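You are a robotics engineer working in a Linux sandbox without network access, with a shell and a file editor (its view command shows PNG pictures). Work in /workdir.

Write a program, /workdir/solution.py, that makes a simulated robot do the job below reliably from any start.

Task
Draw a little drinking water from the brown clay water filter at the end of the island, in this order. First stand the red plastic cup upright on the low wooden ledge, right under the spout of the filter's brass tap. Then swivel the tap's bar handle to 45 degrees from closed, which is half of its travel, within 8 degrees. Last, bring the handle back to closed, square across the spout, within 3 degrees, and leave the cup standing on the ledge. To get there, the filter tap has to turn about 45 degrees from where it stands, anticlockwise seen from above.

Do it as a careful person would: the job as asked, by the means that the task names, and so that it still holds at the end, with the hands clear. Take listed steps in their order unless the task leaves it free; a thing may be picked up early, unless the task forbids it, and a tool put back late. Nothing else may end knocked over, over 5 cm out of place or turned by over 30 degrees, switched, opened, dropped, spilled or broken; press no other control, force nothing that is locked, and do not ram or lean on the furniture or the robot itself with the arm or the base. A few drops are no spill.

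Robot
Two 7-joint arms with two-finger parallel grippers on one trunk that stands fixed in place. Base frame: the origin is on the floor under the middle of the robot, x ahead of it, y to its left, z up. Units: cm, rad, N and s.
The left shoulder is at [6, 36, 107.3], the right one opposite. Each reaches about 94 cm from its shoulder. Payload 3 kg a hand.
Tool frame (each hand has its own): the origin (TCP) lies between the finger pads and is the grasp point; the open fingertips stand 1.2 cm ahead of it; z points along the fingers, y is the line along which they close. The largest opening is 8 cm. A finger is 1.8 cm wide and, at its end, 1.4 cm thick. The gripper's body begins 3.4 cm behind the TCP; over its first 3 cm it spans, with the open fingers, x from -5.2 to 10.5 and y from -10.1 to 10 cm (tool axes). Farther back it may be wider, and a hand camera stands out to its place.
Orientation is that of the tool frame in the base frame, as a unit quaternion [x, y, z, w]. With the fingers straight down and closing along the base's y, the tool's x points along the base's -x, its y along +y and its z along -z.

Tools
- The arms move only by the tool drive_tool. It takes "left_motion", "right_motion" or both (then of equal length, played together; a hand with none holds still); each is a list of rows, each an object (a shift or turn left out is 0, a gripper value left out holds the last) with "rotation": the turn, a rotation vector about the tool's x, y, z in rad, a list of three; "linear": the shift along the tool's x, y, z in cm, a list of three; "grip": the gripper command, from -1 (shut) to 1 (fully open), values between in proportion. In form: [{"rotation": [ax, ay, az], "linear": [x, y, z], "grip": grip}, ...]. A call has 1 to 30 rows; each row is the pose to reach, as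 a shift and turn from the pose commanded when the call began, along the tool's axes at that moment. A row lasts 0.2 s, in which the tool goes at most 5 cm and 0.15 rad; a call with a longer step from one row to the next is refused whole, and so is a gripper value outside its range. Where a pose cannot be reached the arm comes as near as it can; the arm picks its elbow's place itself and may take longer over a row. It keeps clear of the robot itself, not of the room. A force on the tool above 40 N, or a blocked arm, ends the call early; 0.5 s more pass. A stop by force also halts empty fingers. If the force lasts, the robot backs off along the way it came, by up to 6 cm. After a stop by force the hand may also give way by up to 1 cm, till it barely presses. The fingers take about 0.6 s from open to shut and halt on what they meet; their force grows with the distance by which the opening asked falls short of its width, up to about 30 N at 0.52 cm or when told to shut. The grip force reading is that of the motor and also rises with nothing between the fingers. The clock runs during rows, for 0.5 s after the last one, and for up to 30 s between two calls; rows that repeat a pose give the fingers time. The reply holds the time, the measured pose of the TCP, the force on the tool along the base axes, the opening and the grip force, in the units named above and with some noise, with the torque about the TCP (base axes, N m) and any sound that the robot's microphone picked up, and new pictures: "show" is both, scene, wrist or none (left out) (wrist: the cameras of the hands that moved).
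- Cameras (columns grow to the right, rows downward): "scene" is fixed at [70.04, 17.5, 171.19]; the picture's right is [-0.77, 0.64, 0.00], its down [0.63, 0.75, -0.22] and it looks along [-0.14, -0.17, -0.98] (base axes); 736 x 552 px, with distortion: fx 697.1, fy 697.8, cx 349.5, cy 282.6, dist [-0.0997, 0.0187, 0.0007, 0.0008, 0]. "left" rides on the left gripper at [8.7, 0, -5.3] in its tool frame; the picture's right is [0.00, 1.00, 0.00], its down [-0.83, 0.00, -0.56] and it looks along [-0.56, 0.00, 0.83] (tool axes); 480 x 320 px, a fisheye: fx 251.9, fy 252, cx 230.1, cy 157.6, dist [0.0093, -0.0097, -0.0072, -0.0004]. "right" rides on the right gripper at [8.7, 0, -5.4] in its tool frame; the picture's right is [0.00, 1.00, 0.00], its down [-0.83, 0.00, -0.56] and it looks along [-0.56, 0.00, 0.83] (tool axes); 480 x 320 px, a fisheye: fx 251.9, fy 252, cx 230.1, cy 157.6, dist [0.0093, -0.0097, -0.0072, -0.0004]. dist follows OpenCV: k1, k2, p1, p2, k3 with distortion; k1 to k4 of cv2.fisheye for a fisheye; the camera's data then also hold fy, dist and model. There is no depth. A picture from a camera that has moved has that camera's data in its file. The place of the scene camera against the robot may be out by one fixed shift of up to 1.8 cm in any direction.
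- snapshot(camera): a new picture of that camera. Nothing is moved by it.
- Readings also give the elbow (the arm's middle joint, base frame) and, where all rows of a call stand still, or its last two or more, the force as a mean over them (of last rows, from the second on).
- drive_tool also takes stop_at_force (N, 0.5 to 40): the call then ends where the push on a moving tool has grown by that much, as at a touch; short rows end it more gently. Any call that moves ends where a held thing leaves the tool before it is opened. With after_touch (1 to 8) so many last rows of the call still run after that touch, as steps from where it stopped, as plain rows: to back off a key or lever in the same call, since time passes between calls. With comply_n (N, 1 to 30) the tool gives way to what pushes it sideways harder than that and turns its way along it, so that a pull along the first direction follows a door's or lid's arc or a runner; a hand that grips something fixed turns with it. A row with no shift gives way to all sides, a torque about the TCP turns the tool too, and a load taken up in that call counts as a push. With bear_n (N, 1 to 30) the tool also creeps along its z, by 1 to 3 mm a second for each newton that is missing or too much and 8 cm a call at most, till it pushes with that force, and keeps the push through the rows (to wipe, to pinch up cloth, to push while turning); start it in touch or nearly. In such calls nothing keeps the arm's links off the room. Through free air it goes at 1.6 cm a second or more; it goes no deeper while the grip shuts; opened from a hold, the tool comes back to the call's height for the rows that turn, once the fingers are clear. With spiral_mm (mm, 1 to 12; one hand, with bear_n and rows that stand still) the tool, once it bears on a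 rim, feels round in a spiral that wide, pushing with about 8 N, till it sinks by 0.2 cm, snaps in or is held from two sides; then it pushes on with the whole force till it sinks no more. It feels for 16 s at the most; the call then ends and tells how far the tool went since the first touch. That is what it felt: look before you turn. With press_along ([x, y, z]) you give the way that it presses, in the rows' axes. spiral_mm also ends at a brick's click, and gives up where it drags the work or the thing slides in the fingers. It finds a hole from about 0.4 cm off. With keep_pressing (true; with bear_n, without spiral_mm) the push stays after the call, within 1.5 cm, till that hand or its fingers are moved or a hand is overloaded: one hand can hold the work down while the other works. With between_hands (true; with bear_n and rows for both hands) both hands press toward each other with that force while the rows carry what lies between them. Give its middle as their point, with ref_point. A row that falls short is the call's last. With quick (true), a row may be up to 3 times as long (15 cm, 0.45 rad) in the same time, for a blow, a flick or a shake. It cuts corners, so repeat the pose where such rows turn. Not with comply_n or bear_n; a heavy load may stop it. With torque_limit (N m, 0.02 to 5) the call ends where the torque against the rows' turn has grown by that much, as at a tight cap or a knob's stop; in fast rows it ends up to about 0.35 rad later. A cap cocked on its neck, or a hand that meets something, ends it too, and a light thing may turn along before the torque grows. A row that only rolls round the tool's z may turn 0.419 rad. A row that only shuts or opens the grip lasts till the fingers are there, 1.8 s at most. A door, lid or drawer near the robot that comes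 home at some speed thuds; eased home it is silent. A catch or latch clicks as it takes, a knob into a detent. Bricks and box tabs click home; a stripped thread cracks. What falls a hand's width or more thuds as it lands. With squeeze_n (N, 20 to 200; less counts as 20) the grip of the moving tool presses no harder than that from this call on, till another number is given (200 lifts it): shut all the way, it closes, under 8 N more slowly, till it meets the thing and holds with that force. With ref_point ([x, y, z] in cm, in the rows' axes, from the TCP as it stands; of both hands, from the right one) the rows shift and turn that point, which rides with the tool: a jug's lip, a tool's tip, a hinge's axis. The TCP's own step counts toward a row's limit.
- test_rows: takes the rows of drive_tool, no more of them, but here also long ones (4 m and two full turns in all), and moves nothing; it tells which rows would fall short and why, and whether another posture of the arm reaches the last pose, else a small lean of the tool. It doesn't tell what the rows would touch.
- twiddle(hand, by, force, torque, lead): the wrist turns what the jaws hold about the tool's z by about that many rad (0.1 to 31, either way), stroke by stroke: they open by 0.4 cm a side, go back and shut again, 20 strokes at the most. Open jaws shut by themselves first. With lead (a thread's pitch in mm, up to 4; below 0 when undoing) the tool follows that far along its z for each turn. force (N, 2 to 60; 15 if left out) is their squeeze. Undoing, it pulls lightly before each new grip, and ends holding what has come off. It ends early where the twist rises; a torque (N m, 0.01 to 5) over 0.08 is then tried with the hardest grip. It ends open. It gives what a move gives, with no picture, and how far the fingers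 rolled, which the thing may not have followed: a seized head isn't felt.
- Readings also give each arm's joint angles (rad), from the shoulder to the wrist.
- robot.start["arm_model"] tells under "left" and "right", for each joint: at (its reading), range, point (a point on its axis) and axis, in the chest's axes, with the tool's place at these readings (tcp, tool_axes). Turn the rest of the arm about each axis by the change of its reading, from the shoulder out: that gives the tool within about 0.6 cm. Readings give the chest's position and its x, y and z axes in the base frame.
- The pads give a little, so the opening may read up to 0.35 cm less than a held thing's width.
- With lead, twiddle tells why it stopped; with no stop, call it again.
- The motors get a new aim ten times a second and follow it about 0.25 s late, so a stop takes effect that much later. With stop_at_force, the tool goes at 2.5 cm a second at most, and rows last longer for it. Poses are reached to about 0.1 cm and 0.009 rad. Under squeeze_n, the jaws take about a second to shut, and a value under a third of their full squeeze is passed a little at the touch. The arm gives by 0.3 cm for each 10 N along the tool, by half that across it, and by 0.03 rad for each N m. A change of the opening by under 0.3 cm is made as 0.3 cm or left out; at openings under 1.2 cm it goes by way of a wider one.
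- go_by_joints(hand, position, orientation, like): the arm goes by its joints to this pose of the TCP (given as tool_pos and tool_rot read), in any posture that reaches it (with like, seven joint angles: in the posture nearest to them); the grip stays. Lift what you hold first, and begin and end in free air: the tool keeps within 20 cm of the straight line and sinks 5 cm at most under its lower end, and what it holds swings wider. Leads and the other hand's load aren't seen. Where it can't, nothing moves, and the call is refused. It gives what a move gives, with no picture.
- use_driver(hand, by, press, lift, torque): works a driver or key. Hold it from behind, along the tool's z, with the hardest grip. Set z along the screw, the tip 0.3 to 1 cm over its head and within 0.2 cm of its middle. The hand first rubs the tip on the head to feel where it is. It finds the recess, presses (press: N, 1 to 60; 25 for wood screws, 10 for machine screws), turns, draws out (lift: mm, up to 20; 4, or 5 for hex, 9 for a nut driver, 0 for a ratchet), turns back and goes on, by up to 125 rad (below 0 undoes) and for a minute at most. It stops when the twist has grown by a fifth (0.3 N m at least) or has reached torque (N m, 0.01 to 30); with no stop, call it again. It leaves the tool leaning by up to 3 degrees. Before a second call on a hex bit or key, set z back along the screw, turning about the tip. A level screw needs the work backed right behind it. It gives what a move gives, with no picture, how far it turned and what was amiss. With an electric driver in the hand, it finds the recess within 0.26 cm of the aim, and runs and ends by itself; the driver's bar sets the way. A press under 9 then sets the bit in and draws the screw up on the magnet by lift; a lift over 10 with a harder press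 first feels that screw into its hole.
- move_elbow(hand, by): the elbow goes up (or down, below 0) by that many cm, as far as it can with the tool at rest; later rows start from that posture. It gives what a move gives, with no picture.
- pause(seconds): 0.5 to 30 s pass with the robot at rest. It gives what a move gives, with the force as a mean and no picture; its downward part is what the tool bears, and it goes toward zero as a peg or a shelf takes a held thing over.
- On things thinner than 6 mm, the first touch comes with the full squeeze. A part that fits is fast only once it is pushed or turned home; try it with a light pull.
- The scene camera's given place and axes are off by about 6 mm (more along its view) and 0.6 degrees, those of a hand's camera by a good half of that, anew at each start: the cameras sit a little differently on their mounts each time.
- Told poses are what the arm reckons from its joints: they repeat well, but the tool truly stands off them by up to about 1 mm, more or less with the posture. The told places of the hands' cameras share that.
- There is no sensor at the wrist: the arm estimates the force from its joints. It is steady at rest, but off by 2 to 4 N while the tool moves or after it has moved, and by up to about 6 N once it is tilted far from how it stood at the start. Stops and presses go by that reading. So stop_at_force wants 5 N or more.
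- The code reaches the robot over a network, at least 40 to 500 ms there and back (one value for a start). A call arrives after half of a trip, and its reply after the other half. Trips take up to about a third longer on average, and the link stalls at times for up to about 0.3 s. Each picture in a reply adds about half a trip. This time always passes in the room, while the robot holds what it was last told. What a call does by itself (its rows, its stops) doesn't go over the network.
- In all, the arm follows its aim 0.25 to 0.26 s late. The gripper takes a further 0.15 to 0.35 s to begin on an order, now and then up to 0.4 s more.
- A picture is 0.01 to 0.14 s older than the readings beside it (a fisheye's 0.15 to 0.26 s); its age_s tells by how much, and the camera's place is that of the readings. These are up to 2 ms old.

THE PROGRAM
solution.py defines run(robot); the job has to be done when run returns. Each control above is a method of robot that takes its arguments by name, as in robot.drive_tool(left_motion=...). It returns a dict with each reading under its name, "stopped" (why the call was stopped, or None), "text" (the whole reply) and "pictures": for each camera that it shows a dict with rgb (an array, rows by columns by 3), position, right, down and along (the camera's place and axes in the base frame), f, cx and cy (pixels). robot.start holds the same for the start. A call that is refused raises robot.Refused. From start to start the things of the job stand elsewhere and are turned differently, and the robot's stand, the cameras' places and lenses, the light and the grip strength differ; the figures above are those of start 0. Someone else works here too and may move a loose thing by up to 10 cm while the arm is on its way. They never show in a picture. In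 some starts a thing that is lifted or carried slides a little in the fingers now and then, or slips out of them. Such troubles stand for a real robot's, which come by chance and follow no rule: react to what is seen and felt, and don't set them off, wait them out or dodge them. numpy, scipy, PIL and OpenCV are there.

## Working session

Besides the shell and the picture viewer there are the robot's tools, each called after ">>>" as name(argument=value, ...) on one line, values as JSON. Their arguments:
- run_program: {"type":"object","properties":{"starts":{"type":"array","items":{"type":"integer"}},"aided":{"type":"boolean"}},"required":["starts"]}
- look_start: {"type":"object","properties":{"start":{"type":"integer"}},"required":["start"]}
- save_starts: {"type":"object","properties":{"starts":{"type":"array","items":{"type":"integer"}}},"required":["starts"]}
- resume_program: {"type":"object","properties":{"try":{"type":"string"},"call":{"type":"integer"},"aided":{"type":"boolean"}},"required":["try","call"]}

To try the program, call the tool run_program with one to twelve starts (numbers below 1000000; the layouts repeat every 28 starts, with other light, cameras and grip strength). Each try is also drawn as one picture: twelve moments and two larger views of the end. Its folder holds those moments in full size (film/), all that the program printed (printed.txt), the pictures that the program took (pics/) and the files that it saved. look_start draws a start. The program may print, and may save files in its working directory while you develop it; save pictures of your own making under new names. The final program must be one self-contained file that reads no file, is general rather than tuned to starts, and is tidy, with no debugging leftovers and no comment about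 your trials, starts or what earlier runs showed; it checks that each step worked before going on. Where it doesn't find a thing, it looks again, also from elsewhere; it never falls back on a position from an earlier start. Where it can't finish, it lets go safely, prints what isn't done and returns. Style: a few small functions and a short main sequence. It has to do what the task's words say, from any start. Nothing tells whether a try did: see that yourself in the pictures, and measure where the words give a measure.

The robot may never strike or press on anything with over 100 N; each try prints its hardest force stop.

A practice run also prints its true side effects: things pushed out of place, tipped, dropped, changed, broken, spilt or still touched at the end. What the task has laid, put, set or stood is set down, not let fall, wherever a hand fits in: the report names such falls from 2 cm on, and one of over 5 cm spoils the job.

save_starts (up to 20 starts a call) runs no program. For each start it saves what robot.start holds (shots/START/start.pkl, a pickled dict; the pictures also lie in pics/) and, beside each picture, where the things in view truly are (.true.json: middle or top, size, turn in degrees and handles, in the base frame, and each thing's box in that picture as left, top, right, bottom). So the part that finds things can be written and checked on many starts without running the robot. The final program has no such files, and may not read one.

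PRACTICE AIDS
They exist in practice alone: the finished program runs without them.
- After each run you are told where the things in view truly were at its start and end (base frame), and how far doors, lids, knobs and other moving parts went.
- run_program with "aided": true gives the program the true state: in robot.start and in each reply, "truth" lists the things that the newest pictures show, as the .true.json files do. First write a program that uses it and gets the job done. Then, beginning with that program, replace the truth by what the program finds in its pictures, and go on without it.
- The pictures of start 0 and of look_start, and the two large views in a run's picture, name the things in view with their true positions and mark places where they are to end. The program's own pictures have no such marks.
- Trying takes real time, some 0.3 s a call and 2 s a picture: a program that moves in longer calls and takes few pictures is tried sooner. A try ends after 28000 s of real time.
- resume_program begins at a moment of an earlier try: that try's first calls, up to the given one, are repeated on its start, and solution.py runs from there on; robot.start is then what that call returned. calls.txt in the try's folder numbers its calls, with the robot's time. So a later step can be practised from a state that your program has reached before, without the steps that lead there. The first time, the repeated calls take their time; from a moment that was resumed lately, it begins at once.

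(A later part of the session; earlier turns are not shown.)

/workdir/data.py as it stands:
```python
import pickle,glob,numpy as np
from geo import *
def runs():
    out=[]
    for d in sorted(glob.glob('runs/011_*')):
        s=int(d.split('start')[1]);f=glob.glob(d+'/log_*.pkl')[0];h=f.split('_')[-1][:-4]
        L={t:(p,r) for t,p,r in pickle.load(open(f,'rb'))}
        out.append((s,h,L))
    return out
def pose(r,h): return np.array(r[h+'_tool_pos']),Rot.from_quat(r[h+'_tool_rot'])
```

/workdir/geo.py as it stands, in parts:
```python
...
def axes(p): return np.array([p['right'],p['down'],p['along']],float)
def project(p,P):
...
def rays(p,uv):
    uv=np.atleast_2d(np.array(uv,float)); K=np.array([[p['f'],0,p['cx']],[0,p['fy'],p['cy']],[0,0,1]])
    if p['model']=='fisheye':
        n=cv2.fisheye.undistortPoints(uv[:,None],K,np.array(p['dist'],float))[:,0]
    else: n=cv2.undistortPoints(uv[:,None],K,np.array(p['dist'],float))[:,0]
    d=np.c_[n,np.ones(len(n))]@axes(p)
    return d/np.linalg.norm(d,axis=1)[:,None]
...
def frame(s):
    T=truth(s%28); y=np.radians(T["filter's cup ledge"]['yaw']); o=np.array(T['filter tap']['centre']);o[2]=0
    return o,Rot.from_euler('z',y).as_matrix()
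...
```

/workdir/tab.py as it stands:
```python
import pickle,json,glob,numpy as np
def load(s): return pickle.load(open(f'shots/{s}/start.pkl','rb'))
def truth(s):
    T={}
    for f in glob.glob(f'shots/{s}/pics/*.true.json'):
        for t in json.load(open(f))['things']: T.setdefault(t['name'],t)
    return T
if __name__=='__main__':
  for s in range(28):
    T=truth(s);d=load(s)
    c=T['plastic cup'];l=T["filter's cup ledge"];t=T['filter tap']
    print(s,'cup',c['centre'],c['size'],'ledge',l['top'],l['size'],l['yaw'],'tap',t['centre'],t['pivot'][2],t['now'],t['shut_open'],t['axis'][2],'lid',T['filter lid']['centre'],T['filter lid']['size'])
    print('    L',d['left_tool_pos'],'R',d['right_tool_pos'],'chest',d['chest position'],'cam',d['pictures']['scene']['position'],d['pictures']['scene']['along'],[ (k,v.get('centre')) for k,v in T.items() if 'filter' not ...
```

```bash
cd /workdir && cat > t2.py <<'E'
from data import *
import time,os,sys
np.set_printoptions(precision=2,suppress=True,linewidth=170)
for s,h,L in runs():
    o,F=frame(s)
    print(s,[ ((np.array(L[t][1]['T']['centre'])-o)@F).round(1).tolist() for t in('cupfar','cupnear','cupin','gripped','lifted','back','preplace','hover','set','out') ])
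    for t in('high','v1','v2','v3'):
        p,r=L[t];P,R=pose(r,h);print('    ',R.inv().apply(np.array(p['position'])-P),p['age_s'],end='')
    print()
print(L['cupfar'][1].keys(),L['cupfar'][1]['text'])
s,h,L=runs()[0];p,r=L['v1'];P,R=pose(r,h)
def totool(p,P,R,uv,x=0.9):
    d=R.inv().apply(rays(p,uv));o=R.inv().apply(np.array(p['position'])-P);return o+d*((x-o[0])/d[:,0])[:,None]
print(totool(p,P,R,[(114.5,217.5),(104,216.7),(92.5,243.5),(89.5,243.5),(55,271.5),(47,292),(103.5,244.5),(341,217),(351,216.5),(363,243),(366,243.5),(402,271),(410.5,292),(353,244)]))
E
python3 t2.py; grep -v '^\.\.\.' runs/011_start11/printed.txt | cut -c1-200 | sed -n 10,24p
```

```text
11 [[7.1, 25.0, 96.3], [12.7, 21.9, 96.3], [12.7, 21.9, 96.3], [12.9, 21.8, 96.3], [12.7, 21.9, 99.2], [-13.4, 27.8, 99.1], [-17.3, 5.5, 59.3], [-3.4, -0.1, 58.9], [-3.3, -0.1, 57.4], [-3.3, -0.1, 57.4]]
     [ 8.78 -0.02 -5.32] 0.189     [ 8.75 -0.04 -5.28] 0.209     [ 8.74 -0.07 -5.31] 0.212     [ 8.74 -0.06 -5.27] 0.191
18 [[7.0, 25.0, 96.3], [7.0, 25.0, 96.3], [7.0, 25.0, 96.3], [7.0, 25.0, 96.3], [7.0, 25.0, 99.3], [-13.3, 27.9, 99.2], [-17.2, 5.7, 59.4], [-3.0, -0.1, 59.0], [-3.0, -0.1, 57.4], [-3.1, 0.0, 57.4]]
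     [ 8.72  0.06 -5.34] 0.223     [ 8.78  0.05 -5.33] 0.222     [ 8.79  0.04 -5.28] 0.231     [ 8.75  0.09 -5.32] 0.244
21 [[7.0, 25.0, 96.3], [12.9, 23.3, 96.3], [13.1, 23.3, 96.3], [13.2, 23.3, 96.3], [13.2, 23.3, 99.2], [-13.2, 27.7, 99.1], [-17.0, 5.4, 59.3], [-3.0, -0.2, 58.8], [-3.1, -0.1, 57.4], [-3.1, -0.1, 57.4]]
     [ 8.68 -0.03 -5.4 ] 0.166     [ 8.68 -0.1  -5.4 ] 0.167     [ 8.75 -0.01 -5.42] 0.181     [ 8.75 -0.06 -5.4 ] 0.162
29 [[7.0, 25.0, 96.3], [7.0, 25.0, 96.3], [7.0, 25.0, 96.3], [7.0, 25.0, 96.3], [7.0, 25.0, 99.2], [-13.4, 27.8, 99.2], [-17.3, 5.6, 59.4], [-3.4, -0.1, 59.0], [-3.4, 0.0, 57.4], [-3.4, 0.0, 57.4]]
     [ 8.61 -0.12 -5.24] 0.166     [ 8.63 -0.1  -5.24] 0.177     [ 8.69 -0.02 -5.28] 0.178     [ 8.66 -0.08 -5.24] 0.168
3 [[7.0, 25.0, 96.3], [7.0, 25.0, 96.3], [7.0, 25.0, 96.3], [7.0, 25.0, 96.3], [7.0, 25.0, 99.2], [-13.5, 27.9, 99.2], [-17.5, 5.6, 59.4], [-3.5, -0.1, 58.9], [-3.4, 0.0, 57.4], [-3.4, 0.0, 57.4]]
     [ 8.62 -0.03 -5.36] 0.201     [ 8.65 -0.05 -5.4 ] 0.198     [ 8.63 -0.06 -5.37] 0.192     [ 8.53 -0.08 -5.35] 0.185
31 [[7.0, 25.0, 96.3], [7.0, 25.0, 96.3], [7.0, 25.0, 96.3], [7.0, 25.0, 96.3], [6.9, 25.0, 99.2], [-13.5, 27.9, 99.1], [-17.2, 5.6, 59.5], [-3.2, 0.1, 58.9], [-3.2, 0.1, 57.4], [-3.3, 0.1, 57.4]]
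     [ 8.67  0.01 -5.27] 0.204     [ 8.64  0.03 -5.25] 0.193     [ 8.72 -0.1  -5.19] 0.205     [ 8.61 -0.01 -5.34] 0.187
4 [[7.0, 25.0, 96.3], [7.0, 25.0, 96.3], [7.0, 25.0, 96.3], [7.0, 25.0, 96.3], [7.0, 25.0, 99.2], [-13.4, 27.9, 99.1], [-17.3, 5.7, 59.3], [-3.4, 0.0, 58.8], [-3.3, -0.1, 57.4], [-3.4, -0.1, 57.4]]
     [ 8.71 -0.06 -5.38] 0.184     [ 8.65 -0.12 -5.38] 0.198     [ 8.71 -0.07 -5.37] 0.192     [ 8.72 -0.04 -5.36] 0.202
6 [[7.0, 25.0, 96.3], [7.0, 25.0, 96.3], [7.0, 25.0, 96.3], [7.0, 25.0, 96.3], [7.0, 25.0, 99.1], [-13.4, 27.9, 99.1], [-17.3, 5.7, 59.2], [-3.5, 0.0, 58.7], [-3.4, -0.1, 57.4], [-3.4, 0.0, 57.4]]
     [ 8.66 -0.02 -5.32] 0.195     [ 8.62 -0.01 -5.25] 0.21     [ 8.54  0.01 -5.26] 0.201     [ 8.67  0.03 -5.32] 0.213
dict_keys(['stopped', 'text', 'taken', 'truth', 'T']) taken
[[ 0.9  -5.08  1.54]
 [ 0.9  -5.62  1.53]
 [ 0.9  -5.6   0.01]
 [ 0.9  -5.74 -0.01]
 [ 0.9  -6.82 -1.64]
 [ 0.9  -6.8  -2.62]
 [ 0.9  -5.08  0.03]
 [ 0.9   4.84  1.59]
 [ 0.9   5.34  1.58]
 [ 0.9   5.37  0.07]
 [ 0.9   5.5   0.02]
 [ 0.9   6.65 -1.59]
 [ 0.9   6.65 -2.59]
 [ 0.9   4.9   0.08]]
rise t 24.3 [49.32 11.34 95.02] err [-0.15  0.01  0.02] 0.009 q [-0.414, 0.199, 0.604, 2.635, 2.105, 1.288, 0.225] elb [19.71, 36.91, 136.89] F [-0.3, 2.5, 3.2] gap 8.0 0.0 None
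cup far t 26.4 [ 64.34  17.74 100.97] err [ 0.02  0.05 -0.03] 0.007 q [-0.433, 0.281, 0.52, 2.3, 2.073, 1.134, 0.435] elb [21.91, 38.79, 135.71] F [1.4, 0.3, 1.9] gap 8.0 0.0 None
   TRUTH cupfar [75.0, 1.4, 96.3] 0
cup near t 29.5 [70.67  8.12 98.12] err [0.03 0.01 0.02] 0.004 q [-0.246, 0.552, 0.545, 1.99, 2.168, 0.932, 0.351] elb [28.91, 37.28, 130.5] F [1.8, 1.8, 2.6] gap 8.0 0.0 None
   TRUTH cupnear [76.8, -4.8, 96.3] 0
cup in t 33.1 [76.44 -4.32 98.15] err [-0.03 -0.02  0.05] 0.004 q [0.009, 0.813, 0.543, 1.548, 2.206, 0.703, 0.344] elb [33.81, 31.51, 123.9] F [0.7, 2.7, 2.9] gap 8.0 0.0 None
   TRUTH cupin [76.8, -4.8, 96.3] 0
grip t 36.2 [76.43 -4.43 98.14]  q [0.01, 0.815, 0.543, 1.546, 2.206, 0.702, 0.344] elb [33.81, 31.4, 123.88] F [0.8, 3.5, 2.4] gap 7.2 18.1 None
   TRUTH gripped [76.8, -5.0, 96.3] 0
lift t 38.3 [ 76.47  -4.27 101.1 ] err [-0.    0.03  0.  ] 0.004 q [0.002, 0.763, 0.557, 1.557, 2.196, 0.672, 0.394] elb [32.89, 31.59, 125.3] F [0.6, 3.4, 1.7] gap 7.2 17.7 None
   TRUTH lifted [76.8, -4.8, 99.2] 1
back t 42.6 [ 62.14  18.32 100.98] err [-0.06 -0.08 -0.02] 0.002 q [-0.44, 0.216, 0.508, 2.379, 2.087, 1.168, 0.433] elb [20.2, 38.21, 136.59] F [2.4, 3.4, -0.4] gap 7.2 17.0 None
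   TRUTH back [62.5, 17.8, 99.1] 0
over t 46.5 [43.77  5.41 81.15] err [ 0.   -0.03 -0.05] 0.004 q [-0.26, 0.724, 0.522, 2.525, 2.157, 1.309, -0.213] elb [32.51, 38.8, 126.2] F [0.2, 3.1, 2.1] gap 7.2 17.7 None
down t 49.0 [43.82  5.45 61.24] err [0.05 0.01 0.04] 0.001 q [-0.119, 1.337, 0.312, 2.049, 1.998, 1.382, -0.33] elb [38.59, 37.4, 106.99] F [1.0, 3.0, 2.0] gap 7.2 18.0 None
```

```bash
cd /workdir && cat > t3.py <<'E'
from data import *
import time,os,sys
from scipy.optimize import minimize
from scipy.ndimage import map_coordinates
np.set_printoptions(precision=2,suppress=True,linewidth=170)
OUT=[(4.85,-0.35),(4.85,1.15),(5.35,1.15),(5.35,-0.35),(5.5,-0.42),(6.6,-2.0),(6.6,-2.7)]
def model(OUT,x=0.9,e=0.08):
    P=[];N=[]
    for a,b in zip(OUT,OUT[1:]):
        a,b=np.array(a),np.array(b);l=np.linalg.norm(b-a);n=int(l/0.1)
        if n<3: continue
        d=(b-a)/l
        for t in np.linspace(.1,l-.1,n):
            for sg in(1,-1):
                q=a+d*t;m=np.array([d[1],-d[0]])
                P.append([x,sg*q[0],q[1]]);N.append([0,sg*m[0],m[1]])
    return np.array(P),np.array(N)*e
def fit(p,rgb,P,R,OUT=OUT,x=0.9):
    M,N=model(OUT,x);g=cv2.GaussianBlur(np.log(rgb.astype(np.float32).min(2)+20),(0,0),1.0)
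    pts=R.apply(np.r_[M+N,M-N])+P
    def score(S):
        S=np.atleast_2d(S);Q=(pts[None]-R.apply(S)[:,None]).reshape(-1,3);uv=project(p,Q)
        v=map_coordinates(g,uv[:,::-1].T,order=1,mode='nearest').reshape(len(S),2,-1)
        return np.tanh((v[:,0]-v[:,1])/0.7).mean(1)
    a=np.arange(-.9,.91,.1);G=np.stack(np.meshgrid(a,a,a),-1).reshape(-1,3)
    sc=score(G);b=G[sc.argmax()]
    r=minimize(lambda s:-score(s)[0],b,method='Nelder-Mead',options=dict(xatol=.003,fatol=1e-4,initial_simplex=b+np.r_[np.zeros((1,3)),np.eye(3)*.05]))
    return r.x,-r.fun
if __name__=='__main__':
  for s,h,L in runs():
    d=load(s);p=d['pictures'][h];P,R=pose(d,h)
    t=time.time()
    a=np.mean([L[t][0]['rgb'].astype(float) for t in('high','v1','v2')],0)
    print(s,h,'mount',R.inv().apply(np.array(p['position'])-P),fit(p,p['rgb'],P,R),fit(p,a,P,R),fit(p,L['v3'][0]['rgb'],P,R),time.time()-t)
  A=[]
  for s in sorted(map(int,os.listdir('shots'))):
    d=load(s)
    for h in('left','right'):
        p=d['pictures'][h];P,R=pose(d,h);x,sc=fit(p,p['rgb'],P,R);A.append(np.r_[s,h=='left',x,sc,R.inv().apply(np.array(p['position'])-P),d[h+'_finger_gap']])
  A=np.array(A);np.save('fing.npy',A)
  for k in(0,1):
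    B=A[A[:,1]==k];print(B.mean(0),B.std(0),B.min(0),B.max(0),sep='\n')
E
python3 t3.py
```

```text
11 left mount [ 8.6  -0.05 -5.44] (array([-0.04,  0.17, -0.16]), np.float64(0.8464805483818054)) (array([-0.04,  0.16, -0.15]), np.float64(0.7399081587791443)) (array([-0.04,  0.16, -0.15]), np.float64(0.7432976365089417)) 0.4992852210998535
18 left mount [ 8.71 -0.09 -5.42] (array([ 0.08, -0.11,  0.58]), np.float64(0.8033422231674194)) (array([ 0.08, -0.12,  0.59]), np.float64(0.7948368191719055)) (array([ 0.08, -0.11,  0.59]), np.float64(0.850504994392395)) 0.35530543327331543
21 left mount [ 8.6   0.06 -5.42] (array([ 0.25,  0.08, -0.48]), np.float64(0.6932526230812073)) (array([ 0.25,  0.07, -0.47]), np.float64(0.7972730994224548)) (array([ 0.25,  0.07, -0.47]), np.float64(0.8038644194602966)) 0.3537468910217285
29 right mount [ 8.61 -0.05 -5.27] (array([ 0.09,  0.16, -0.72]), np.float64(0.8428102731704712)) (array([ 0.1 ,  0.15, -0.72]), np.float64(0.680414617061615)) (array([ 0.1 ,  0.16, -0.71]), np.float64(0.6099031567573547)) 0.34816884994506836
3 right mount [ 8.68  0.06 -5.34] (array([ 0.18, -0.06, -0.12]), np.float64(0.6440974473953247)) (array([ 0.19, -0.08, -0.11]), np.float64(0.6550243496894836)) (array([ 0.18, -0.08, -0.1 ]), np.float64(0.7297196388244629)) 0.3629450798034668
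31 right mount [ 8.62  0.   -5.32] (array([-0.06, -0.15,  0.07]), np.float64(0.7829373478889465)) (array([-0.06, -0.16,  0.07]), np.float64(0.7052249312400818)) (array([-0.06, -0.16,  0.07]), np.float64(0.746626079082489)) 0.352919340133667
4 left mount [ 8.58  0.05 -5.4 ] (array([0.03, 0.07, 0.54]), np.float64(0.7580805420875549)) (array([0.03, 0.06, 0.53]), np.float64(0.6938416361808777)) (array([0.03, 0.06, 0.53]), np.float64(0.6902078986167908)) 0.35359716415405273
6 right mount [ 8.67 -0.04 -5.33] (array([0.18, 0.17, 0.05]), np.float64(0.8399606943130493)) (array([0.19, 0.16, 0.06]), np.float64(0.6645079851150513)) (array([0.2 , 0.17, 0.05]), np.float64(0.6049832105636597)) 0.3631021976470947
[87.6   0.   -0.09  0.02  0.14  0.81  8.66 -0.   -5.33  8.  ]
[57.33  0.    0.26  0.21  0.34  0.06  0.05  0.04  0.03  0.01]
[ 0.    0.   -0.81 -0.48 -0.74  0.6   8.45 -0.09 -5.38  7.99]
[194.     0.     0.63   0.45   1.07   0.91   8.75   0.1   -5.09   8.02]
[87.6   1.   -0.12  0.02  0.28  0.74  8.66  0.   -5.42  8.  ]
[57.33  0.    0.26  0.22  0.34  0.09  0.06  0.05  0.04  0.01]
[ 0.    1.   -0.78 -0.5  -0.55  0.39  8.42 -0.09 -5.46  7.99]
[194.     1.     0.78   0.59   1.     0.89   8.76   0.09  -5.11   8.02]
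```

```bash
cd /workdir && cat > t4.py <<'E'
from data import *
def feats(rgb):
    l=np.log(cv2.GaussianBlur(rgb.astype(np.float32),(0,0),0.7)+8)
    r,g,b=l.transpose(2,0,1);tint=2*g-r-b
    return tint,r-g,r-b
rows=[]
for s,h,L in runs():
    row=[]
    for t in('high','v1','v2','mid'):
        rgb=L[t][0]['rgb'];tint,rg,rb=feats(rgb)
        m=np.median(tint)
        br=np.clip((tint-m-0.15)/0.3,0,1)*(rb>0.3)
        re=np.clip((m-tint-0.45)/0.3,0,1)
        im=(rgb[:,:,::-1]*0.35).astype(np.float32);im[...,1]+=br*165;im[...,2]+=re*165
        row.append(im.astype(np.uint8))
    print(s,[round(float(np.median(feats(L[t][0]['rgb'])[0])),2) for t in('high','v1','v2','mid','cupfar','up')])
    rows.append(np.hstack(row))
cv2.imwrite('pics/m.png',np.vstack(rows[:6]))
E
python3 t4.py
```

```text
11 [0.04, 0.04, 0.02, 0.02, 0.05, 0.04]
18 [0.01, 0.01, -0.01, -0.02, 0.02, 0.01]
21 [0.1, 0.09, 0.08, 0.08, 0.1, 0.1]
29 [0.03, 0.02, 0.01, 0.01, 0.04, 0.02]
3 [0.08, 0.07, 0.05, 0.05, 0.07, 0.07]
31 [0.06, 0.05, 0.03, 0.03, 0.05, 0.04]
4 [0.0, 0.0, -0.01, -0.01, 0.01, 0.0]
6 [0.02, 0.01, -0.0, -0.01, 0.03, 0.01]
```

View /workdir/pics/m.png

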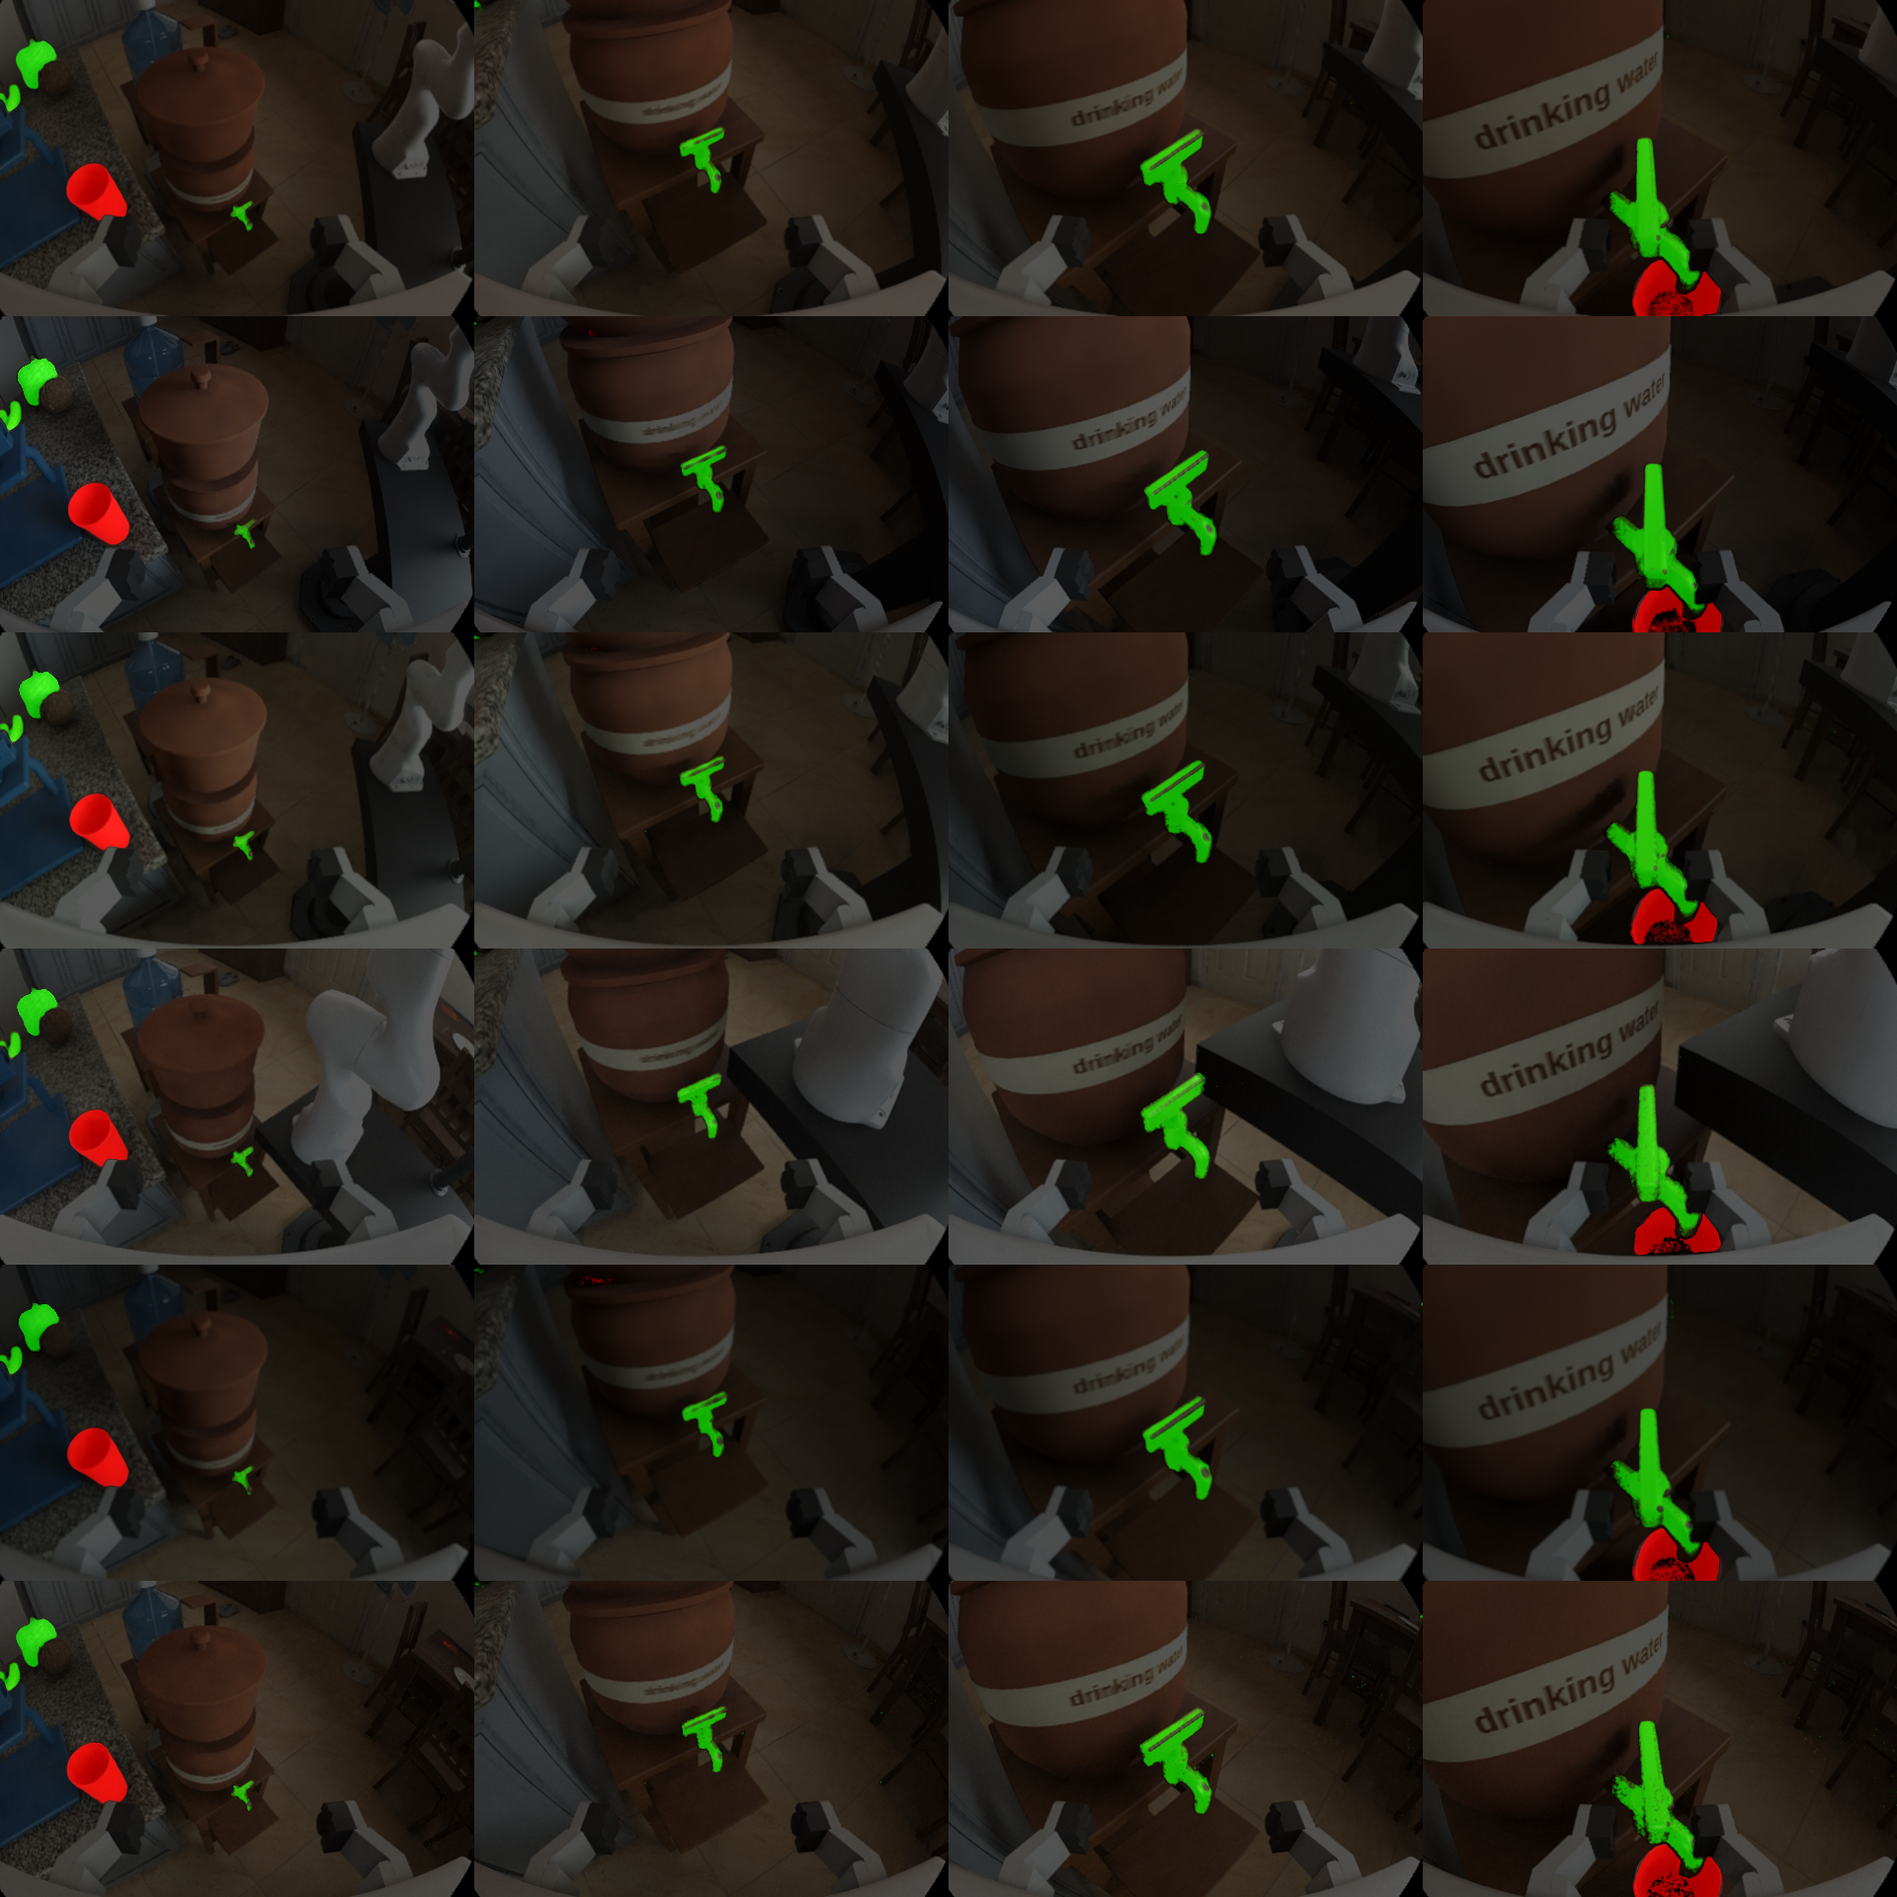

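```bash
cd /workdir && cat > t5.py <<'E'
from data import *
import t3,time,sys
from scipy.optimize import least_squares
np.set_printoptions(precision=2,suppress=True,linewidth=170)
def masks(rgb):
    r,g,b=np.log(cv2.GaussianBlur(rgb.astype(np.float32),(0,0),0.7)+8).transpose(2,0,1)
    t=2*g-r-b;t-=np.median(t)
    br=np.clip((t-0.15)/0.3,0,1)*(r-b>0.3);re=np.clip((-t-0.45)/0.3,0,1)
    k=cv2.getStructuringElement(cv2.MORPH_ELLIPSE,(5,5))
    return dict(brass=cv2.morphologyEx(br.astype(np.float32),cv2.MORPH_CLOSE,k),red=cv2.morphologyEx(re,cv2.MORPH_CLOSE,k))
def rod(a,b,ra,rb=None,n=16):
    a,b=np.array(a,float),np.array(b,float);R=Rot.align_vectors([b-a],[[0,0,1]])[0]
    t=np.arange(n)*2*np.pi/n;c=R.apply(np.c_[np.cos(t),np.sin(t),0*t])
    return np.r_[a+ra*c,b+(rb or ra)*c]
def box(lo,hi): return np.array([[x,y,z] for x in(lo[0],hi[0]) for y in(lo[1],hi[1]) for z in(lo[2],hi[2])],float)
D0=dict(bw=.5,bl=3.1,b0=73.,b1=74.8,vr=1.1,v0=69.,v1=72.,sr=.62,u1=-2.2,z1=70.4,u2=-3.1,z2=69.7,z3=68.6,u4=-3.5,z4=67.,ir=.7,il=2.5,st=.4)
def tap(D,ang=0):
    Z=Rot.from_euler('z',ang,degrees=True)
    sp=[(0,0,70.5),(D['u1'],0,D['z1']),(D['u2'],0,D['z2']),(D['u4'],0,D['z3']),(D['u4'],0,D['z4'])]
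    return [Z.apply(box((-D['bw'],-D['bl'],D['b0']),(D['bw'],D['bl'],D['b1']))),rod((0,0,72),(0,0,73.2),D['st']),rod((0,0,D['v0']),(0,0,D['v1']),D['vr']),rod((0,0,70.5),(D['il'],0,70.5),D['ir'])]+[rod(a,b,D['sr']) for a,b in zip(sp,sp[1:])]
def render(p,parts,roi,k=4):
    x0,y0,x1,y1=roi;im=np.zeros(((y1-y0)*k,(x1-x0)*k),np.uint8)
    uv=((project(p,np.concatenate(parts))-[x0,y0]+.5)*k-.5)*16;i=0
    for q in parts:
        cv2.fillConvexPoly(im,cv2.convexHull(np.round(uv[i:i+len(q)]).astype(np.int32)),255,shift=4);i+=len(q)
    return cv2.resize(im,(x1-x0,y1-y0),interpolation=cv2.INTER_AREA).astype(np.float32)/255
def roi_of(p,parts,m):
    uv=project(p,np.concatenate(parts));lo=np.maximum(uv.min(0)-m,0).astype(int);hi=np.minimum(uv.max(0)+m,p['rgb'].shape[1::-1]).astype(int);return(*lo,*hi)
def gn(res,x,step,n=8):
    x=np.array(x,float);step=np.array(step,float)
    for it in range(n):
        r=res(x);J=np.array([(res(x+e)-res(x-e))/2 for e in np.diag(step)]).T
        d=-np.linalg.solve(J.T@J+1e-3*np.eye(len(x)),J.T@r);x=x+step*d
        if abs(d).max()<.05:break
    return x,res(x)
def place(parts,x): 
    R=Rot.from_euler('z',x[3],degrees=True);return[R.apply(q)+x[:3] for q in parts]
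def shifted(p,sh): return dict(p,position=np.array(p['position'])+sh@axes(p))
def prep():
    out=[]
    for s,h,L in runs():
        d=load(s);p=d['pictures'][h];P,R=pose(d,h);sh,_=t3.fit(p,p['rgb'],P,R)
        sh=axes(p)@R.apply(sh)
        o,F=frame(s);yaw=np.degrees(np.arctan2(F[1,0],F[0,0]))
        V={t:dict(shifted(L[t][0],sh),raw=L[t][0],**masks(L[t][0]['rgb'])) for t in L if t!='scene'}
        out.append((s,h,L,V,np.r_[o,yaw],F))
    return out
def resid(views,parts,rois,key='brass',sig=1.):
    return np.concatenate([cv2.GaussianBlur(render(p,parts,r)-p[key][r[1]:r[3],r[0]:r[2]],(0,0),sig).ravel() for p,r in zip(views,rois)])
if __name__=='__main__':
    PR=prep();pickle.dump(PR,open('prep.pkl','wb'));M=tap(D0);ims=[]
    for s,h,L,V,x0,F in PR:
        t=time.time();out=[]
        for tags in(('v1','v2','v3'),('v1','v2'),('v1','up','pre')):
            vs=[V[t] for t in tags];rois=[roi_of(p,place(M,x0),15) for p in vs]
            x,r=gn(lambda x:resid(vs,place(M,x),rois),x0,[.05,.05,.05,1]);out.append(np.r_[(x-x0)[:3]@F,x[3]-x0[3]])
            if len(out)==1:
              row=[]
              for p,r in zip(vs,rois):
                a=render(p,place(M,x),r);b=p['brass'][r[1]:r[3],r[0]:r[2]];row.append(cv2.resize((np.dstack([a*0,b,a])*255).astype(np.uint8),(300,300),interpolation=cv2.INTER_NEAREST))
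              ims.append(np.hstack(row))
        print(s,h,*out,round(time.time()-t,1))
    cv2.imwrite('pics/m.png',np.hstack([np.vstack(ims[:4]),np.vstack(ims[4:])]))
E
python3 t5.py
```

```text
11 left [ 0.26 -0.1  -0.17  1.11] [ 0.46 -0.31 -0.55  1.72] [ 0.34 -0.22 -0.39  1.41] 0.1
18 left [ 0.18 -0.28 -0.19  1.22] [ 0.29 -0.39 -0.45  2.12] [ 0.17 -0.38 -0.26  1.31] 0.1
21 left [ 0.19 -0.03 -0.    0.98] [ 0.42 -0.33 -0.37  1.58] [ 0.4  -0.21 -0.25  1.68] 0.1
29 right [ 0.19  0.05 -0.2   0.82] [ 0.34 -0.11 -0.44  1.64] [ 0.23  0.05 -0.32  1.56] 0.1
3 right [ 0.32 -0.05 -0.48  0.23] [ 0.47 -0.23 -0.77  0.83] [ 0.34 -0.17 -0.51  0.49] 0.1
31 right [ 0.44 -0.11 -0.24  0.94] [ 0.63 -0.31 -0.58  1.48] [ 0.36 -0.13 -0.27  1.75] 0.1
4 left [ 0.28 -0.07 -0.06  0.38] [ 0.57 -0.36 -0.55  1.05] [ 0.26 -0.1  -0.14  1.14] 0.1
6 right [ 0.14 -0.06 -0.22  0.53] [ 0.28 -0.25 -0.54  1.24] [ 0.09 -0.14 -0.23  0.81] 0.1
```

View /workdir/pics/m.png

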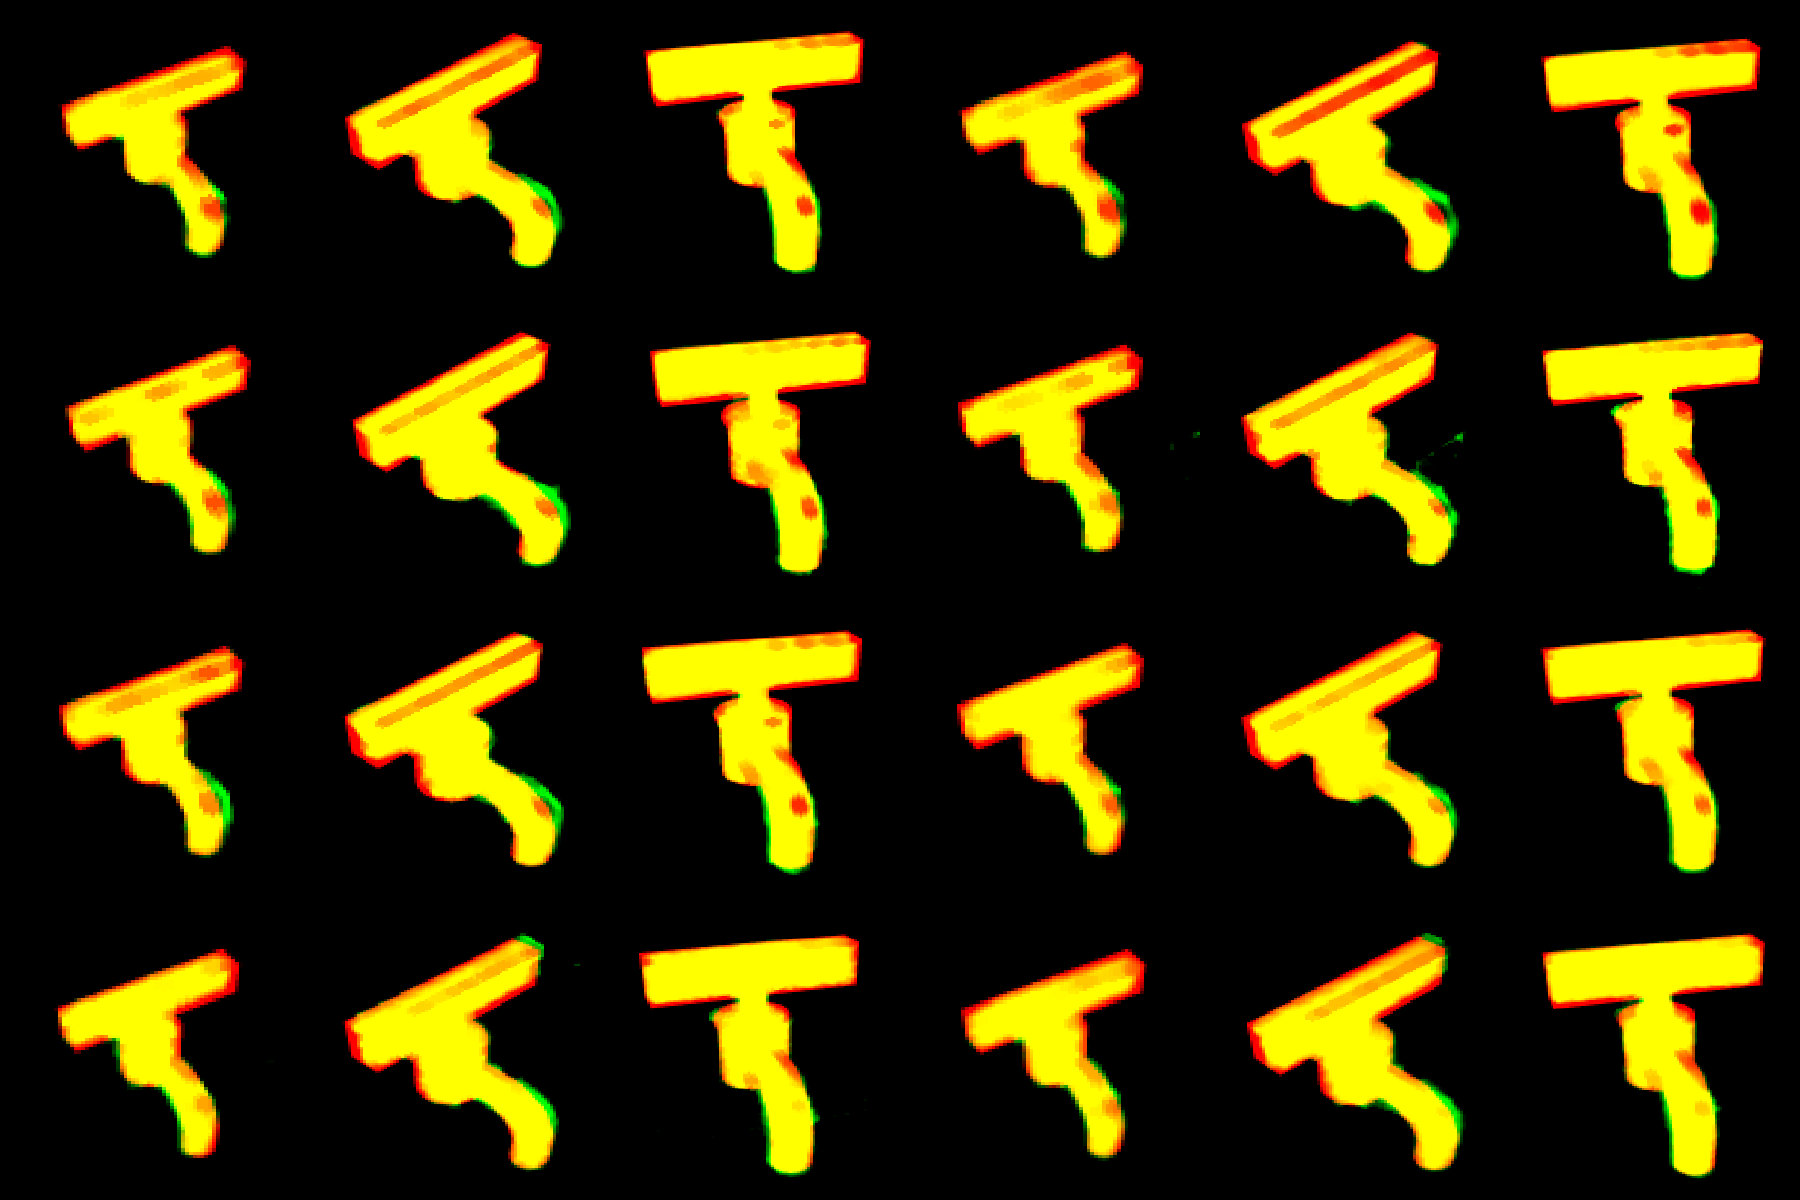

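```bash
cd /workdir && cat > t6.py <<'E'
from t5 import *
PR=pickle.load(open('prep.pkl','rb'))
keys=[k for k in D0 if k not in()]
tags=('v1','v2','v3','v4','up','end')
def sh(p,b): return shifted(p,b)
rois=[[roi_of(V[t],place(tap(D0),x0),8) for t in tags] for s,h,L,V,x0,F in PR]
X=np.array([x0 for s,h,L,V,x0,F in PR]);d=np.r_[[D0[k] for k in keys],0,0,0]
def full(d,X):
    M=tap(dict(zip(keys,d)))
    return np.concatenate([resid([sh(V[t],d[-3:]) for t in tags],place(M,x),r) for (s,h,L,V,x0,F),x,r in zip(PR,X,rois)])
X0=X.copy()
for it in range(6):
    d,r=gn(lambda d:full(d,X),d,[.04]*len(d),2)
    M=tap(dict(zip(keys,d)))
    for i,(s,h,L,V,x0,F) in enumerate(PR):
        X[i],_=gn(lambda x:resid([sh(V[t],d[-3:]) for t in tags],place(M,x),rois[i]),X[i],[.05,.05,.05,1],3)
    E=np.array([np.r_[(X[i]-X0[i])[:3]@PR[i][5],X[i,3]-X0[i,3]] for i in range(len(PR))]);m=E.mean(0)
    print(it,(r**2).sum(),m,E.std(0))
    for i in range(len(PR)):X[i,:3]-=PR[i][5]@m[:3]
print({k:round(float(v),2) for k,v in zip(keys,d)},d[-3:]);print(E)
print('tool',np.array([[0,1,0],[-.826,0,-.564],[-.564,0,.826]]).T@d[-3:])
E
time python3 t6.py
```

```text
0 7843.374 [ 0.07 -0.02 -0.06  0.5 ] [0.06 0.08 0.11 0.26]
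1 4296.202 [ 0.03 -0.01 -0.02  0.47] [0.07 0.09 0.12 0.28]
2 4244.1377 [ 0.02 -0.01 -0.02  0.46] [0.07 0.09 0.12 0.29]
3 4173.658 [ 0.01 -0.01 -0.01  0.43] [0.07 0.09 0.12 0.3 ]
4 4129.3115 [ 0.01 -0.01 -0.01  0.42] [0.07 0.09 0.12 0.3 ]
5 4082.351 [ 0.01 -0.01 -0.01  0.41] [0.07 0.09 0.12 0.31]
{'bw': 0.38, 'bl': 3.01, 'b0': 72.79, 'b1': 74.42, 'vr': 1.03, 'v0': 68.67, 'v1': 71.42, 'sr': 0.62, 'u1': -3.23, 'z1': 69.24, 'u2': -2.9, 'z2': 70.2, 'z3': 69.1, 'u4': -3.52, 'z4': 66.62, 'ir': 0.82, 'il': 1.48, 'st': 0.49} [ 0.05  0.3  -0.23]
[[-0.01 -0.01  0.01  0.73]
 [-0.12 -0.19  0.04  0.77]
 [ 0.01 -0.    0.16  0.64]
 [-0.02  0.14 -0.04  0.6 ]
 [ 0.06  0.05 -0.25  0.11]
 [ 0.13 -0.03 -0.02  0.39]
 [ 0.06  0.02  0.12 -0.12]
 [-0.04 -0.01 -0.08  0.16]]
tool [-0.11  0.05 -0.36]
real	0m7.578s
user	0m8.535s
sys	0m0.463s
```

```bash
cd /workdir && python3 - <<'E'
from tab import *
T=truth(0);print(T['filter tap']);print(T['plastic cup']);print(T["filter's cup ledge"]);print([ (k,v) for k,v in T.items() if 'filter' in k and 'tap' not in k and 'ledge' not in k])
E
cat > t6.py <<'E'
from t5 import *
PR=pickle.load(open('prep.pkl','rb'))
D0=dict(bw=.4,bl=3.,b0=72.9,b1=74.5,vr=1.05,v0=68.8,v1=71.6,sr=.62,zs=70.3,rb=1.2,u4=-3.5,z4=66.8,ir=.8,il=1.5,st=.5)
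def tap(D,ang=0):
    Z=Rot.from_euler('z',ang,degrees=True);r=D['rb'];u=D['u4'];z=D['zs']
    sp=[(0,0,z),(u+r,0,z),(u+r*.29,0,z-r*.29),(u,0,z-r),(u,0,D['z4'])]
    return [Z.apply(box((-D['bw'],-D['bl'],D['b0']),(D['bw'],D['bl'],D['b1']))),rod((0,0,71),(0,0,73.2),D['st']),rod((0,0,D['v0']),(0,0,D['v1']),D['vr']),rod((0,0,z),(D['il'],0,z),D['ir'])]+[rod(a,b,D['sr']) for a,b in zip(sp,sp[1:])]
keys=list(D0)
tags=('v1','v2','v3','v4','up','end')
C=np.array([[0,1,0],[-.826,0,-.564],[-.564,0,.826]])
if __name__=='__main__':
 for bias in([.1,-.02,-.21],[0,0,-.3],[0,0,0]):
  B=C@bias
  VV=[[shifted(V[t],B) for t in tags] for s,h,L,V,x0,F in PR]
  rois=[[roi_of(V[t],place(tap(D0),x0),10) for t in tags] for s,h,L,V,x0,F in PR]
  X=np.array([x0 for s,h,L,V,x0,F in PR]);d=np.array([D0[k] for k in keys])
  def full(d,X):
    M=tap(dict(zip(keys,d)))
    return np.concatenate([resid(v,place(M,x),r) for v,x,r in zip(VV,X,rois)])
  X0=X.copy()
  for it in range(5):
    d,r=gn(lambda d:full(d,X),d,[.04]*len(d),2)
    M=tap(dict(zip(keys,d)))
    for i in range(len(PR)):
        X[i],_=gn(lambda x:resid(VV[i],place(M,x),rois[i]),X[i],[.05,.05,.05,1],3)
    E=np.array([np.r_[(X[i]-X0[i])[:3]@PR[i][5],X[i,3]-X0[i,3]] for i in range(len(PR))]);m=E.mean(0)
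    X[:,2]-=m[2]
  print(bias,(r**2).sum(),m,E.std(0))
  print({k:round(float(v),2) for k,v in zip(keys,d)})
E
time python3 t6.py
```

```text
{'name': 'filter tap', 'centre': [55.9, -0.7, 73.7], 'handles': [[55.9, -0.7, 73.9]], 'moves': 'turns', 'axis': [0.0, 0.0, 1.0], 'pivot': [55.9, -0.7, 72.0], 'now': 0.0, 'shut_open': [0.0, 90.0], 'box': [342, 247, 352, 293]}
{'name': 'plastic cup', 'centre': [78.5, 12.0, 96.3], 'size': [7.6, 7.2, 9.5], 'yaw': -45.0, 'tilt': 0, 'foot_top_z': [91.5, 101.0], 'box': [212, 408, 291, 487]}
{'name': "filter's cup ledge", 'top': [53.4, 1.8, 52.6], 'size': [10.0, 10.0], 'yaw': -45.0}
[('filter lid', {'name': 'filter lid', 'centre': [66.5, -11.3, 105.5], 'size': [23.6, 23.6, 5.8], 'yaw': -45.0, 'tilt': 0, 'foot_top_z': [102.6, 108.4], 'handles': [[66.5, -11.3, 107.4]], 'box': [86, 85, 315, 304]}), ("filter's top pot", {'name': "filter's top pot", 'centre': [66.5, -11.3, 95.5], 'size': [22.4, 22.4, 14.1], 'yaw': -45.0, 'tilt': 0, 'foot_top_z': [88.5, 102.6], 'box': [185, 230, 307, 310]})]
[0.1, -0.02, -0.21] 4308.922 [ 0.15  0.   -0.    0.44] [0.06 0.09 0.12 0.31]
{'bw': 0.37, 'bl': 3.0, 'b0': 73.02, 'b1': 74.65, 'vr': 1.03, 'v0': 68.93, 'v1': 71.72, 'sr': 0.65, 'zs': 70.05, 'rb': 0.87, 'u4': -3.5, 'z4': 66.89, 'ir': 0.52, 'il': 1.93, 'st': 0.49}
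[0, 0, -0.3] 4171.12 [ 0.09  0.02 -0.    0.45] [0.07 0.09 0.12 0.31]
{'bw': 0.37, 'bl': 3.01, 'b0': 72.9, 'b1': 74.54, 'vr': 1.03, 'v0': 68.79, 'v1': 71.59, 'sr': 0.65, 'zs': 69.9, 'rb': 0.87, 'u4': -3.5, 'z4': 66.77, 'ir': 0.53, 'il': 1.93, 'st': 0.49}
[0, 0, 0] 4481.16 [ 0.21 -0.05 -0.    0.3 ] [0.06 0.09 0.12 0.29]
{'bw': 0.37, 'bl': 2.97, 'b0': 72.99, 'b1': 74.61, 'vr': 1.02, 'v0': 68.93, 'v1': 71.71, 'sr': 0.64, 'zs': 70.08, 'rb': 0.85, 'u4': -3.5, 'z4': 66.94, 'ir': 0.52, 'il': 1.75, 'st': 0.49}
real	0m14.015s
user	0m16.723s
sys	0m0.543s
```

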